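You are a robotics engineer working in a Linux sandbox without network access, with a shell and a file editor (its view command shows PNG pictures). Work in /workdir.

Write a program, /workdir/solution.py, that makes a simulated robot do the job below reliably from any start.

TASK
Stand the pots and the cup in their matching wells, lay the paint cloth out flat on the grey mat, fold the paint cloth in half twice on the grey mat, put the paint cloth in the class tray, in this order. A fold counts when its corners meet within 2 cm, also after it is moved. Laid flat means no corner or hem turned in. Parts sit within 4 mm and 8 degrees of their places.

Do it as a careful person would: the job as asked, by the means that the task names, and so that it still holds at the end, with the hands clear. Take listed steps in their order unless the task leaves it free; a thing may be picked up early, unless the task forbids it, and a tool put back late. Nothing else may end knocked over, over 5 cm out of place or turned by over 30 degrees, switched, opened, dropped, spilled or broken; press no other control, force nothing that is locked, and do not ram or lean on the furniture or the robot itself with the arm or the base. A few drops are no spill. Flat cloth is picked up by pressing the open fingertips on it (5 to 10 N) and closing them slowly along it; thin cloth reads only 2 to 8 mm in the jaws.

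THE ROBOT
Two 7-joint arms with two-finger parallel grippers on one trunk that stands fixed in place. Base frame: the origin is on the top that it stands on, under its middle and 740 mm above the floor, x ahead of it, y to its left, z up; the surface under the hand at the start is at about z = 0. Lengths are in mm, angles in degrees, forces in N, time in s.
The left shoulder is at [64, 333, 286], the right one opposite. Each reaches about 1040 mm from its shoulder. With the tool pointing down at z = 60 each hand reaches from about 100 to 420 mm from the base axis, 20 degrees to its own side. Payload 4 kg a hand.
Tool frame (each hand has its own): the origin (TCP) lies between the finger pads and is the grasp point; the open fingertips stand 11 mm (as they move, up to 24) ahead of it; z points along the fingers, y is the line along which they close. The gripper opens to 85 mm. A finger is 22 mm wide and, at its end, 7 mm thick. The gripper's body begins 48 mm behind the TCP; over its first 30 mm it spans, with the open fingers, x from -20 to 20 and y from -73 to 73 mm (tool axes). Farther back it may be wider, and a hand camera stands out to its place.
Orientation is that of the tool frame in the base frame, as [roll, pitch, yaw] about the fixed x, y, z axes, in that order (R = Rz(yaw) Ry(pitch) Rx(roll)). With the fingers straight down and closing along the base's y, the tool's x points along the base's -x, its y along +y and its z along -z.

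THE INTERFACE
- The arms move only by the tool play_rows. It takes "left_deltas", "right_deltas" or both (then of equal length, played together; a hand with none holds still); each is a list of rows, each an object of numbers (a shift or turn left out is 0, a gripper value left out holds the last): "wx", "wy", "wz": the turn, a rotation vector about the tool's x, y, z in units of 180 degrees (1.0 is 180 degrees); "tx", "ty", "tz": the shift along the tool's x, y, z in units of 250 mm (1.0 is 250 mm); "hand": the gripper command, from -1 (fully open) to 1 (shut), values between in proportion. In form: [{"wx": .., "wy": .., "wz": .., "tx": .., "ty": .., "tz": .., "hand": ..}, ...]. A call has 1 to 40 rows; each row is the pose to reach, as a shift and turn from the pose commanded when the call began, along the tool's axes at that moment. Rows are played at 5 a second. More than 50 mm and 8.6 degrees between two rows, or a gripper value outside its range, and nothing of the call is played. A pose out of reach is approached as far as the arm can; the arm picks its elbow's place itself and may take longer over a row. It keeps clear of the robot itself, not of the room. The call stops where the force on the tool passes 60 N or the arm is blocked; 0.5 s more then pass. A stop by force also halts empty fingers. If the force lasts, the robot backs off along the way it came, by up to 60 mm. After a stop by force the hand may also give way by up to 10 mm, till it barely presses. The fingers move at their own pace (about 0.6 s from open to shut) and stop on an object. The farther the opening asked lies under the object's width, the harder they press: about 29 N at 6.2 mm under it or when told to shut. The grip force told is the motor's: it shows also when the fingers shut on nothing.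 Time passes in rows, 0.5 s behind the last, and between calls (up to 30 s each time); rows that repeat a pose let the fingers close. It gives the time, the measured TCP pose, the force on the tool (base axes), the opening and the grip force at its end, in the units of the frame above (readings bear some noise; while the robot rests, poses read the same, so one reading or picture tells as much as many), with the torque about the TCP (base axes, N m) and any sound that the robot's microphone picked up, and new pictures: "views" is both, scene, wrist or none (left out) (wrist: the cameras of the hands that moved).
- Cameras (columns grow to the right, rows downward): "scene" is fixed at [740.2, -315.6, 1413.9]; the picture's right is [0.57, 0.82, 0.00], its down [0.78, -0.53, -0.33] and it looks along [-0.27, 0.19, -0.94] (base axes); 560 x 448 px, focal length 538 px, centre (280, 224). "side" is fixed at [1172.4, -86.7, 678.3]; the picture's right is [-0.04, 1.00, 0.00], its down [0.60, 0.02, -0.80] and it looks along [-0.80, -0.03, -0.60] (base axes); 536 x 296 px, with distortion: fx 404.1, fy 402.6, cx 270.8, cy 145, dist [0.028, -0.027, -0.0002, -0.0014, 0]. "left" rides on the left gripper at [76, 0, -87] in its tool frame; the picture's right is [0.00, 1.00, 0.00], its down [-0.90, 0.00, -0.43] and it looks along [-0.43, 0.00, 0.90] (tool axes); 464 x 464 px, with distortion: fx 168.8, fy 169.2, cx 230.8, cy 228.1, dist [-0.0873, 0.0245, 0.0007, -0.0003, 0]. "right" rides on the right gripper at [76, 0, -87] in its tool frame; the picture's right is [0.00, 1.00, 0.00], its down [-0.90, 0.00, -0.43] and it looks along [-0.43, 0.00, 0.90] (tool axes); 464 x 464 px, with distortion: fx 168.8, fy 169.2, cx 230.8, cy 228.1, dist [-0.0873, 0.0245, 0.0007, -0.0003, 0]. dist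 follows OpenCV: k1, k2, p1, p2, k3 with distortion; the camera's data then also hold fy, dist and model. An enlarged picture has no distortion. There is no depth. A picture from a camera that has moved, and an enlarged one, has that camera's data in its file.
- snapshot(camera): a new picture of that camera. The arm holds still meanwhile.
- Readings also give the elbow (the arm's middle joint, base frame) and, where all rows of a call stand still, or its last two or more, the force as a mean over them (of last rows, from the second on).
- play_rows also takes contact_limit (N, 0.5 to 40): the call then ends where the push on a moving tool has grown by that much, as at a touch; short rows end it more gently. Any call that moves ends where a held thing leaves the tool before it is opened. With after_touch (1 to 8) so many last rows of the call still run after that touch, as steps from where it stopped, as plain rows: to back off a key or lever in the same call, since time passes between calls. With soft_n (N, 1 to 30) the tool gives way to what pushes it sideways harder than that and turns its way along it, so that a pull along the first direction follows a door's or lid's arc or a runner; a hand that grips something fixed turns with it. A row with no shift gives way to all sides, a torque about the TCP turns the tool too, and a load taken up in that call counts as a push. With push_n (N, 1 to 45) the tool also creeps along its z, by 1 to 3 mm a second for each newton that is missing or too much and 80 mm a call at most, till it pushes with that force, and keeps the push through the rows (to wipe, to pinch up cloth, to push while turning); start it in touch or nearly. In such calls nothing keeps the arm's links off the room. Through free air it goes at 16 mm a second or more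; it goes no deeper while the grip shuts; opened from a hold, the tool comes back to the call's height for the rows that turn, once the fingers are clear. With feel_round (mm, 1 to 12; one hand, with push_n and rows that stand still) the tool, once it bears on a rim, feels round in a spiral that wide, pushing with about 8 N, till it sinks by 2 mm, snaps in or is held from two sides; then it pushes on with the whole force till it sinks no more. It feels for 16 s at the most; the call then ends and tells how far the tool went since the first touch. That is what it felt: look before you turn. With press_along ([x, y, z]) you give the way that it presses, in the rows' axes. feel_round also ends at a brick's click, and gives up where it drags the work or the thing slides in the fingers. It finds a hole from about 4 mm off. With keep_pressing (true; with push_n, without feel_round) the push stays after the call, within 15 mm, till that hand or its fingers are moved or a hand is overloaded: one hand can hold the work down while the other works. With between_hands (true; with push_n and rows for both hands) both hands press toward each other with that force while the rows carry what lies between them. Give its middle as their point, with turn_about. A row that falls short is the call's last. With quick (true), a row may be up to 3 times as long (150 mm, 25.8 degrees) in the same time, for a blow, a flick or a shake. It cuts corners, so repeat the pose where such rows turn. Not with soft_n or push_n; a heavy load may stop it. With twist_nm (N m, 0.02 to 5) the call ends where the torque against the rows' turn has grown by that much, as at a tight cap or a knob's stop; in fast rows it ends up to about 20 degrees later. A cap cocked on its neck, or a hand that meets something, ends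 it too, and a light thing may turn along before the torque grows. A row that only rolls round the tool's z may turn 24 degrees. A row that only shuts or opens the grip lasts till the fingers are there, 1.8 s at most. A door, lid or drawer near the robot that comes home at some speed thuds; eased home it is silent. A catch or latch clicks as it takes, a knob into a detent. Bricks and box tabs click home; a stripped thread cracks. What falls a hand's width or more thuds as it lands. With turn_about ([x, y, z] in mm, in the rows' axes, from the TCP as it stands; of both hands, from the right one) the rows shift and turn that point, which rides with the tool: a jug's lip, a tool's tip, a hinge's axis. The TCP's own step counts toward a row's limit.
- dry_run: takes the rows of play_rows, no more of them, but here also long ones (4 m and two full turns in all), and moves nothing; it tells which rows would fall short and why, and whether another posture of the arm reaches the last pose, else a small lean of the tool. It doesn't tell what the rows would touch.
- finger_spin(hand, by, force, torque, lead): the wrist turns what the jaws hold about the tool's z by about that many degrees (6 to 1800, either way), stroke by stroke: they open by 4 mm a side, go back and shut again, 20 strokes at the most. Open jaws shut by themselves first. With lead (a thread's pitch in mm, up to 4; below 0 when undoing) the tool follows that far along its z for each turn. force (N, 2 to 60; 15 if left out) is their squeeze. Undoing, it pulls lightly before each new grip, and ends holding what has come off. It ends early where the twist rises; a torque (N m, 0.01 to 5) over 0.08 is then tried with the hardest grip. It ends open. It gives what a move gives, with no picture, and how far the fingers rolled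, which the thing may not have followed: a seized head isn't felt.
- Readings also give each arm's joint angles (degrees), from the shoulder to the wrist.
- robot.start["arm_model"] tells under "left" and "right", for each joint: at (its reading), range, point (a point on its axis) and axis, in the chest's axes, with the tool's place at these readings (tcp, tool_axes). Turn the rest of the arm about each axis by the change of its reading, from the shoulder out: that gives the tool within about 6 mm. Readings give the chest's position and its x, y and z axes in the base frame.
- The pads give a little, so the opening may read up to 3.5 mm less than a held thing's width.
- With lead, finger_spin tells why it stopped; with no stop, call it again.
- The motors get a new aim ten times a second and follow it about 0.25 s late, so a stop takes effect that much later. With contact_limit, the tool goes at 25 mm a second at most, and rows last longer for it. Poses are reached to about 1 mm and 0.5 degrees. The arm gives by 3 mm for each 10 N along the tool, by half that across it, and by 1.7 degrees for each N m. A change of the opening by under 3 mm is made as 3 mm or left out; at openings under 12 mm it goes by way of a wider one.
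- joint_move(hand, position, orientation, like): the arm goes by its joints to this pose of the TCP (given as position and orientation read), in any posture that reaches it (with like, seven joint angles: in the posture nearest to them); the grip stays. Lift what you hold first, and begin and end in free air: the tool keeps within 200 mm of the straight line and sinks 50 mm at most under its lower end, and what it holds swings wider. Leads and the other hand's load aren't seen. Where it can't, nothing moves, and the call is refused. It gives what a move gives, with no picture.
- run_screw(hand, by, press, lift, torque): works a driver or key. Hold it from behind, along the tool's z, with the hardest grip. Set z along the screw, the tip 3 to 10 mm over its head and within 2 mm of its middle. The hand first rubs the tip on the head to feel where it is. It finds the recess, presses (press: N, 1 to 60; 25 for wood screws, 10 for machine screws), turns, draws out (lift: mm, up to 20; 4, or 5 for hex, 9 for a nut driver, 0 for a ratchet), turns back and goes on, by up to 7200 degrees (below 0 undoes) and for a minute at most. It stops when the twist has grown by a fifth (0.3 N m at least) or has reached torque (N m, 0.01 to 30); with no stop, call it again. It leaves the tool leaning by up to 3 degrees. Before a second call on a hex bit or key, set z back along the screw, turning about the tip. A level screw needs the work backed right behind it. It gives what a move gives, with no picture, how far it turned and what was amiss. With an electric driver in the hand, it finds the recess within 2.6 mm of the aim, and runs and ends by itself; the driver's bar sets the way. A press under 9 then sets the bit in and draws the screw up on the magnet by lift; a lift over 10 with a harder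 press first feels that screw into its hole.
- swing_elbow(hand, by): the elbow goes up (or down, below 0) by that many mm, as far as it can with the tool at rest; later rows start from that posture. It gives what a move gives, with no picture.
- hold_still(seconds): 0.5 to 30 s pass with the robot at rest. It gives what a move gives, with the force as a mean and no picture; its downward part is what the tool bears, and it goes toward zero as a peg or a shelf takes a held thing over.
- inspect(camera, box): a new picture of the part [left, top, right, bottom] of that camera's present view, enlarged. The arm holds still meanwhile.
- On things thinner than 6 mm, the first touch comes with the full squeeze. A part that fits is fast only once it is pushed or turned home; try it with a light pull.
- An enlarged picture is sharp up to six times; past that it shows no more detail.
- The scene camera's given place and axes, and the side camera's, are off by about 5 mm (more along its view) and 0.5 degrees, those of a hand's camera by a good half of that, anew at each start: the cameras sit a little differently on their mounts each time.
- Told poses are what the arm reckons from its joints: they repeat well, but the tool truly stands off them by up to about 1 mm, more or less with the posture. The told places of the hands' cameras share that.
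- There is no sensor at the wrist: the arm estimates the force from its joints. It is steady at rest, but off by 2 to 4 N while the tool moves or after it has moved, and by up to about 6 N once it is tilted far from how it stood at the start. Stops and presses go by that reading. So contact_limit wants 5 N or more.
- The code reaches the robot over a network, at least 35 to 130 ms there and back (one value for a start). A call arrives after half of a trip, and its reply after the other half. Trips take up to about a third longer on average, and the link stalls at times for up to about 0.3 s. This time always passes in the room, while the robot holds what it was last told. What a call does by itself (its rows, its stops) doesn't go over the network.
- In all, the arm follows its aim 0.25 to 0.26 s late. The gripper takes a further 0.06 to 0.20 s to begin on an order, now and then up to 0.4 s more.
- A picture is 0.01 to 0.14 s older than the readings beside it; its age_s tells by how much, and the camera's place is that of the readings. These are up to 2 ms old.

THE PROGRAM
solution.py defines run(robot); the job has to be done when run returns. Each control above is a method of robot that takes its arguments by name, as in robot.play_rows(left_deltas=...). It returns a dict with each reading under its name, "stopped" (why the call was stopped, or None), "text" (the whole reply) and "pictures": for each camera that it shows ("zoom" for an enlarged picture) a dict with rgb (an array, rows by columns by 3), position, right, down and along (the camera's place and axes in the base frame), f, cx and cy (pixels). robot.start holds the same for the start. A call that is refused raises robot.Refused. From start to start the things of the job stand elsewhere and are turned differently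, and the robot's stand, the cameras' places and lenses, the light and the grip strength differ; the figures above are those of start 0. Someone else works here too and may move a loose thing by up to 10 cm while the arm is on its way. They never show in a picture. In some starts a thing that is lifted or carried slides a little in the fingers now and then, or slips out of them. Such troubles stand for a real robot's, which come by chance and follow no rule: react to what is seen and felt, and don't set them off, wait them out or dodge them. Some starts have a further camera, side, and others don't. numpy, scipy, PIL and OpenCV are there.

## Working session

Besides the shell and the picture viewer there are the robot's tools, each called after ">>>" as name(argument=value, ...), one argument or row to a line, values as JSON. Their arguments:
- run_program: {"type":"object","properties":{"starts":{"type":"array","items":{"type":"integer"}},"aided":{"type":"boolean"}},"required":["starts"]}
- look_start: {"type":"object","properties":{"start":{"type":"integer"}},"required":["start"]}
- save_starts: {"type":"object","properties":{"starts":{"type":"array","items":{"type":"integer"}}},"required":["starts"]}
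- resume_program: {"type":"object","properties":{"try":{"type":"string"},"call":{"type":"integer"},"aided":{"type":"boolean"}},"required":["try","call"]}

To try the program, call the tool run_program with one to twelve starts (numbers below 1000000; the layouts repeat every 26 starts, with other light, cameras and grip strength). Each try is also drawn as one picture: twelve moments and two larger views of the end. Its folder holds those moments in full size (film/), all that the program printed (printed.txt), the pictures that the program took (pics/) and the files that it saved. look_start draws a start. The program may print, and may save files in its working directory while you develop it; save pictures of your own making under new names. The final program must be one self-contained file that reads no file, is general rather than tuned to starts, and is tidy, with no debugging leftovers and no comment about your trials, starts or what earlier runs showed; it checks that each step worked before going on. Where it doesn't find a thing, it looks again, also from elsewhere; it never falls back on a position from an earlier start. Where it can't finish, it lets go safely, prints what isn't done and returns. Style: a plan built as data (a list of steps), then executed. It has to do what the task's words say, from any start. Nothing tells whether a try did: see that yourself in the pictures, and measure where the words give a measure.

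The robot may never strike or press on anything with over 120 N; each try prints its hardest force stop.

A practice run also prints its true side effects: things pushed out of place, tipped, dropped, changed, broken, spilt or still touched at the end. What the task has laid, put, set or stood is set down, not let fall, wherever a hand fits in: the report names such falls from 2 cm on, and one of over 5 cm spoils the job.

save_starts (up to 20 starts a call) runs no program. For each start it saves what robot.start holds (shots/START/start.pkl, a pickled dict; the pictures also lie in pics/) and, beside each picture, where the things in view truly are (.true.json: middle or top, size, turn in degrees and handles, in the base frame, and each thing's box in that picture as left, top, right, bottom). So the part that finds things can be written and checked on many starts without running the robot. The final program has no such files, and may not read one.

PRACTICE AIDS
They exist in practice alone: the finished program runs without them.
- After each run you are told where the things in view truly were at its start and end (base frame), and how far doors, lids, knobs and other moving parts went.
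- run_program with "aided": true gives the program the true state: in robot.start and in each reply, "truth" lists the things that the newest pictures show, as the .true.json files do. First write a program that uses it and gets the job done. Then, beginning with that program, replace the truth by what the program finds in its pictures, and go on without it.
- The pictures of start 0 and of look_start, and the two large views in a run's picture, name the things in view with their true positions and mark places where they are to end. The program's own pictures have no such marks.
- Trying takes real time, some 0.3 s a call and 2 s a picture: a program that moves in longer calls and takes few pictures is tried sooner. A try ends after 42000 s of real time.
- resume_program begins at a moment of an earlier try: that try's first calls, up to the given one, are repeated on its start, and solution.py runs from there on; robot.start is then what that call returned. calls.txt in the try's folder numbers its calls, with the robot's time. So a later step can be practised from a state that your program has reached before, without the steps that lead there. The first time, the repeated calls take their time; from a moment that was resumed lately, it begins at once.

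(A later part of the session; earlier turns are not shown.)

View /workdir/v/a.png

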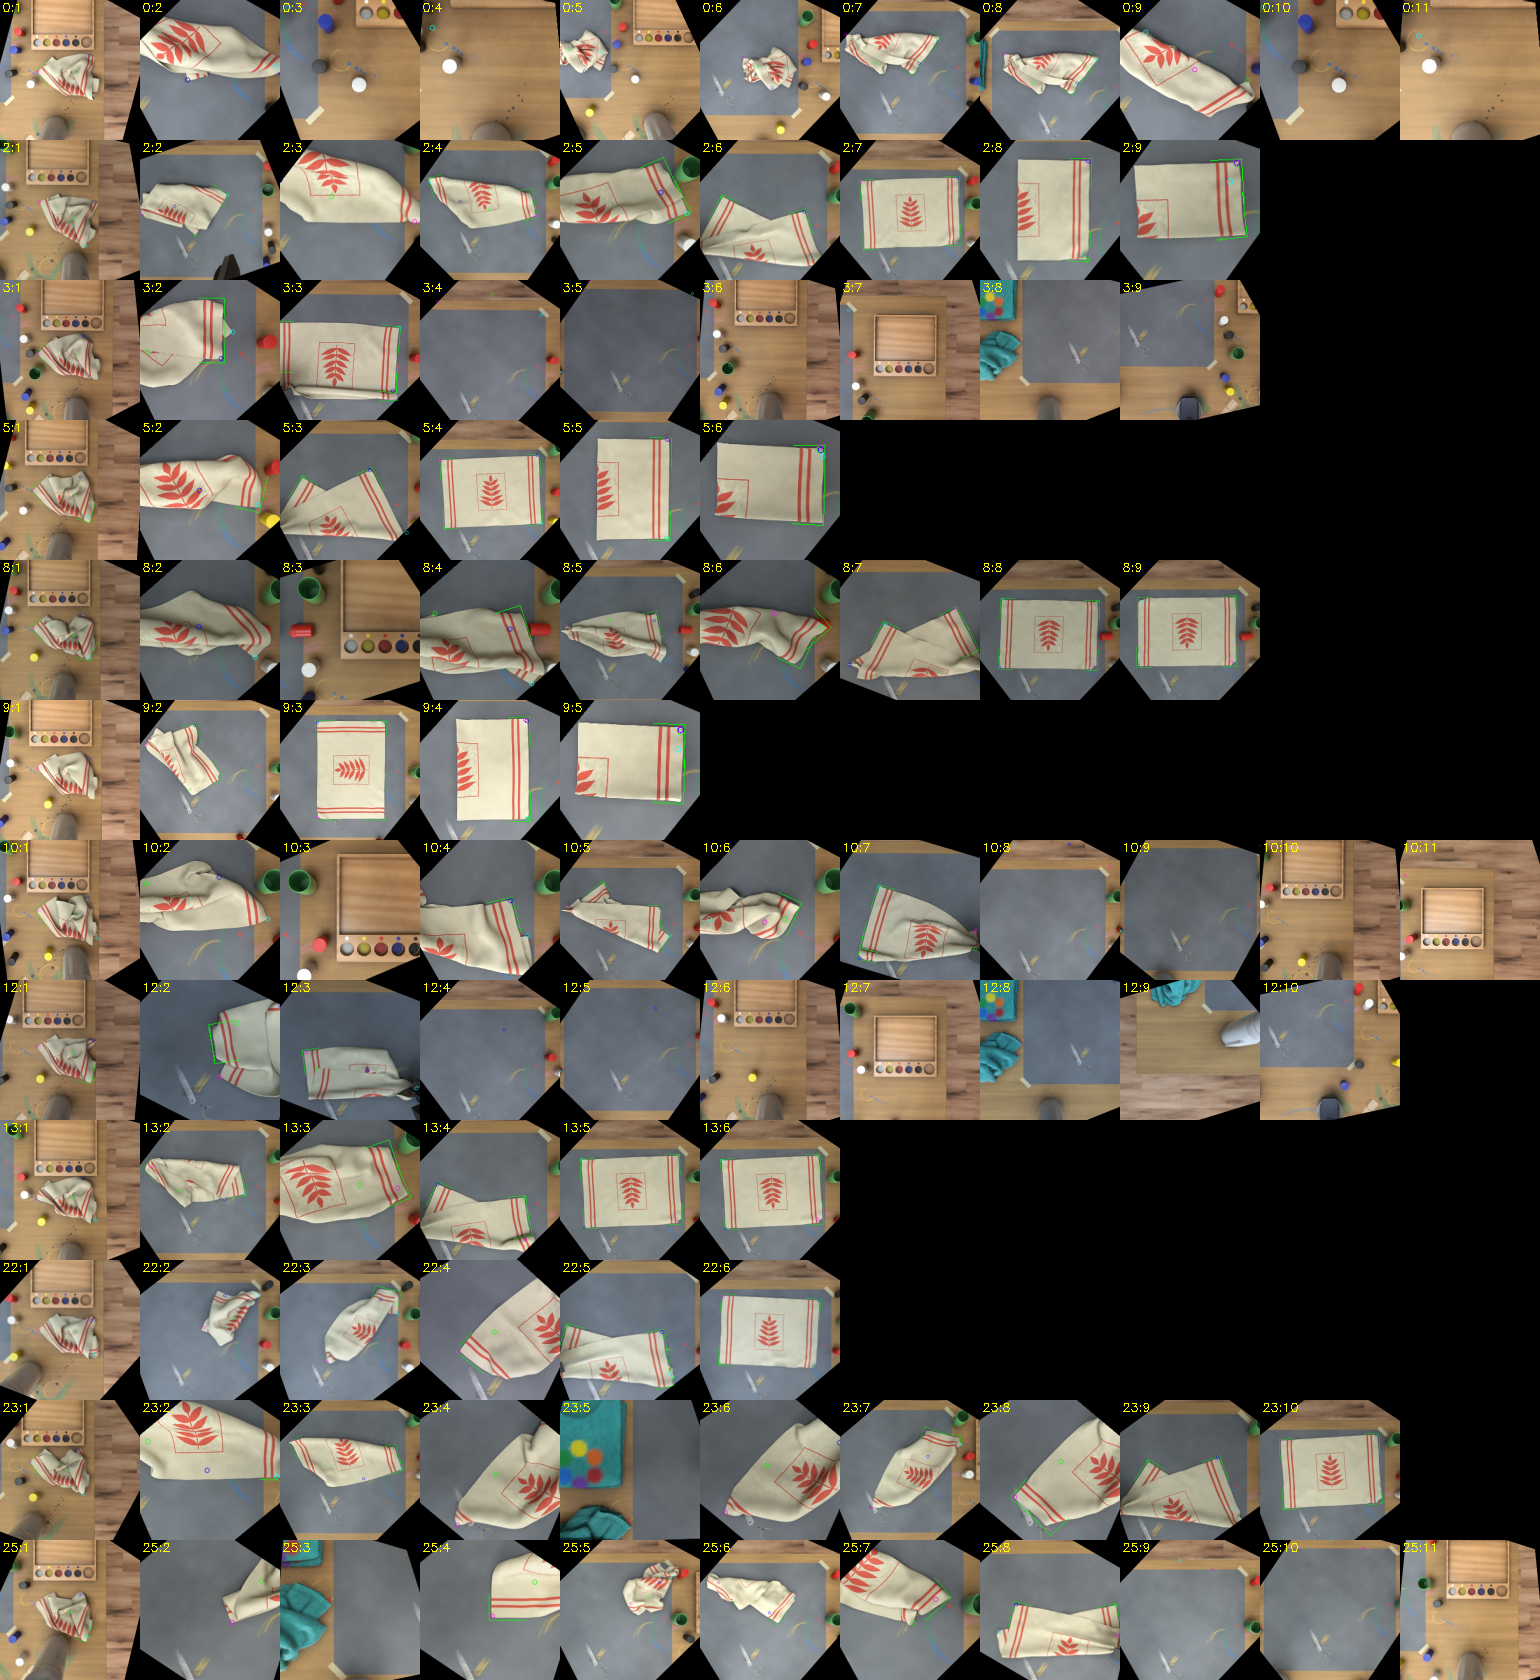

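View /workdir/start0/pics/000_scene.png

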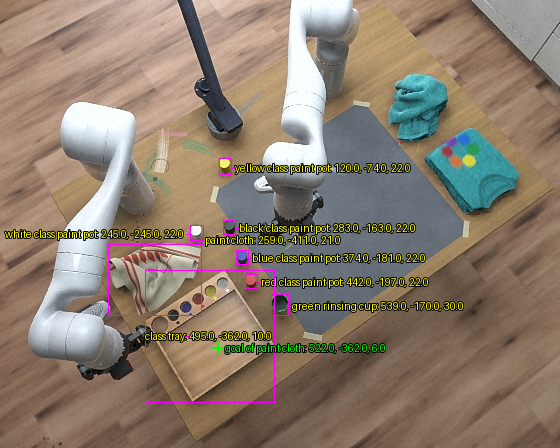

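```bash
cd /workdir && for s in 2 5 9; do echo == $s; grep -E "^(V |PINCH|PEEK fold|MISM|FOLD|FLAT|SIGHT)" runs/020_start$s/log.txt | tail -12 | cut -c1-200; done; grep -h MISHAP runs/020_start*/log.txt | sort | uniq -c; grep -n "class Tray" -A42 src/c_rigid.py
```

```text
== 2
FLAT 217.3 0.99 [375. 258. 393. 276.]
PINCH 52 {'right': (3.6, 4), 'left': (3.2, 6)}
PEEK foldhang None ('[[332,-20,10],[344,-46,28],[605,-23,11],[602,-21,11]]', 0.07)
PEEK foldlaid None ('[[330,74,1],[345,83,26],[605,68,2],[606,71,1]]', 0.49)
SIGHT 8 right 249.9 ('[[330,73,1],[346,81,26],[605,67,2],[606,70,1]]', 0.52) [(2, 4, 1, 1.0, 1.0), (0, 3, -1, 0.97, 1.0)]
FOLD1 sides [282.6 197.5 274.9 199.8]
MISMATCH1 18 3
PINCH 44 {'left': (6.0, 8), 'right': (7.2, 7)}
PEEK foldhang None ('[[574,72,7],[549,82,24],[589,69,11],[586,73,7]]', 0.07)
PEEK foldlaid None ('[[500,72,1],[465,84,1],[501,70,8],[502,72,2]]', 0.25)
SIGHT 9 right 282.3 ('[[509,74,1],[474,86,1],[510,73,6],[511,75,2]]', 0.26) [(2, 5, 1, 0.99, 1.0), (1, 105, -1, 0.95, 1.0)]
MISMATCH2 39 [[363. 261.]
== 5
FLAT 125.3 1.0 [393. 276. 392. 277.]
PINCH 46 {'right': (2.4, 7), 'left': (2.4, 4)}
PEEK foldhang None ('[[336,-50,11],[335,-67,11],[609,-81,15],[610,-68,10]]', 0.06)
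PEEK foldlaid None ('[[334,25,1],[334,20,6],[610,23,12],[612,25,1]]', 0.49)
SIGHT 5 right 153.3 ('[[334,25,1],[334,20,6],[609,22,12],[611,24,1]]', 0.52) [(2, 6, 1, 1.0, 1.0), (1, 1, -1, 0.98, 1.0)]
FOLD1 sides [281.5 200.5 275.8 199.4]
MISMATCH1 5 3
PINCH 50 {'left': (5.2, 10), 'right': (6.8, 8)}
PEEK foldhang None ('[[581,24,9],[561,19,16],[594,25,13],[582,23,8]]', 0.07)
PEEK foldlaid None ('[[498,25,3],[485,18,1],[498,24,15],[501,24,5]]', 0.25)
SIGHT 6 right 184.5 ('[[497,21,3],[484,15,1],[497,19,15],[501,20,5]]', 0.27) [(3, 4, 1, 0.99, 1.0), (1, 127, -1, 0.98, 1.0)]
MISMATCH2 18 [[356.  18.]
== 9
FLAT 115.1 1.0 [394. 272. 388. 272.]
PINCH 52 {'left': (2.4, 5), 'right': (2.7, 7)}
PEEK foldhang None ('[[333,-52,11],[339,-56,18],[605,-86,14],[602,-82,20]]', 0.09)
PEEK foldlaid None ('[[332,24,1],[335,22,1],[607,25,12],[608,28,6]]', 0.5)
SIGHT 4 right 152.4 ('[[332,24,1],[335,22,1],[607,24,12],[608,28,6]]', 0.51) [(2, 6, 1, 1.0, 1.0), (1, 5, -1, 0.98, 1.0)]
FOLD1 sides [279.5 200.  280.2 197.3]
MISMATCH1 4 4
PINCH 50 {'left': (4.1, 10), 'right': (6.5, 8)}
PEEK foldhang None ('[[574,24,8],[573,26,20],[587,23,13],[586,27,11]]', 0.07)
PEEK foldlaid None ('[[491,21,4],[457,27,9],[495,21,14],[494,24,10]]', 0.24)
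SIGHT 5 right 183.1 ('[[492,19,2],[459,25,9],[497,19,12],[496,21,8]]', 0.26) [(2, 6, 1, 1.0, 1.0), (1, 100, -1, 0.98, 1.0)]
MISMATCH2 38 [[359.  19.]
      5 MISHAP no corner came to lie open
      8 MISHAP no corner of the cloth lay open
      1 MISHAP stopped in row 2 (right hand): the force on the tool passed its limit at 60 N (the readings are from after the stop); the commanded pose is now the measured one
      1 MISHAP the cloth left the left hand
      1 MISHAP the hands found no way to take the cloth
11:class Tray:
12-    """The class tray. Its own axes: u from the wells to the open part, v along the wells."""
13-
14-    TOP, FLOOR = 20.0, 6.0
15-    DOTS = np.array([(-68.0, -51.8 + 38.0 * k) for k in range(5)])
16-    POT_WELLS = DOTS - (24.0, 0.0)
17-    CUP_WELL = np.array([-90.0, -93.4])
18-    BAY, BAY_SIZE = np.array([27.0, 0.0]), np.array([174.0, 234.0])
19-
20-    def __init__(self, centre, yaw, paints):
21-        self.centre, self.yaw, self.paints = np.array(centre, float), float(yaw), list(paints)
22-
23-    @property
24-    def axes(self):
25-        return np.array([along(self.yaw), along(self.yaw + 90)])
26-
27-    def place(self, uv):
28-        return self.centre + np.asarray(uv, float) @ self.axes
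29-
30-    def local(self, xy):
31-        return (np.asarray(xy, float)[..., :2] - self.centre) @ self.axes.T
32-
33-    def well(self, vessel):
34-        return self.place(self.CUP_WELL if vessel is CUP else self.POT_WELLS[self.paints.index(vessel.paint)])
35-
36-    def dots(self):
37-        return np.column_stack([self.place(self.DOTS), np.full(5, self.TOP)])
38-
39-
40-def find_tray(views):
41-    """The tray by its row of five painted wells and the dots beside them, or None."""
42-    grid = Grid((150, -700), (700, 0), 3.0)
43-    paints = [pot.paint for pot in POTS]
44-    wells, dots = {}, {}
45-    for paint in paints:
46-        wells[paint] = np.zeros(grid.x.shape, np.float32)
47-        dots[paint] = np.zeros(grid.x.shape, np.float32)
48-        for view in views:
49-            seen = view.paints[paint] * view.clear
50-            floor = view.sample(seen, grid.points(Tray.FLOOR + 2))
51-            top = view.sample(seen, grid.points(Tray.TOP))
52-            wells[paint] += np.maximum(grid.ring_mean(floor, 9) - 2 * grid.ring_mean(floor, 26, 20), 0)
53-            dots[paint] += np.maximum(grid.ring_mean(top, 3.1) - 2 * grid.ring_mean(top, 12, 8), 0)
```

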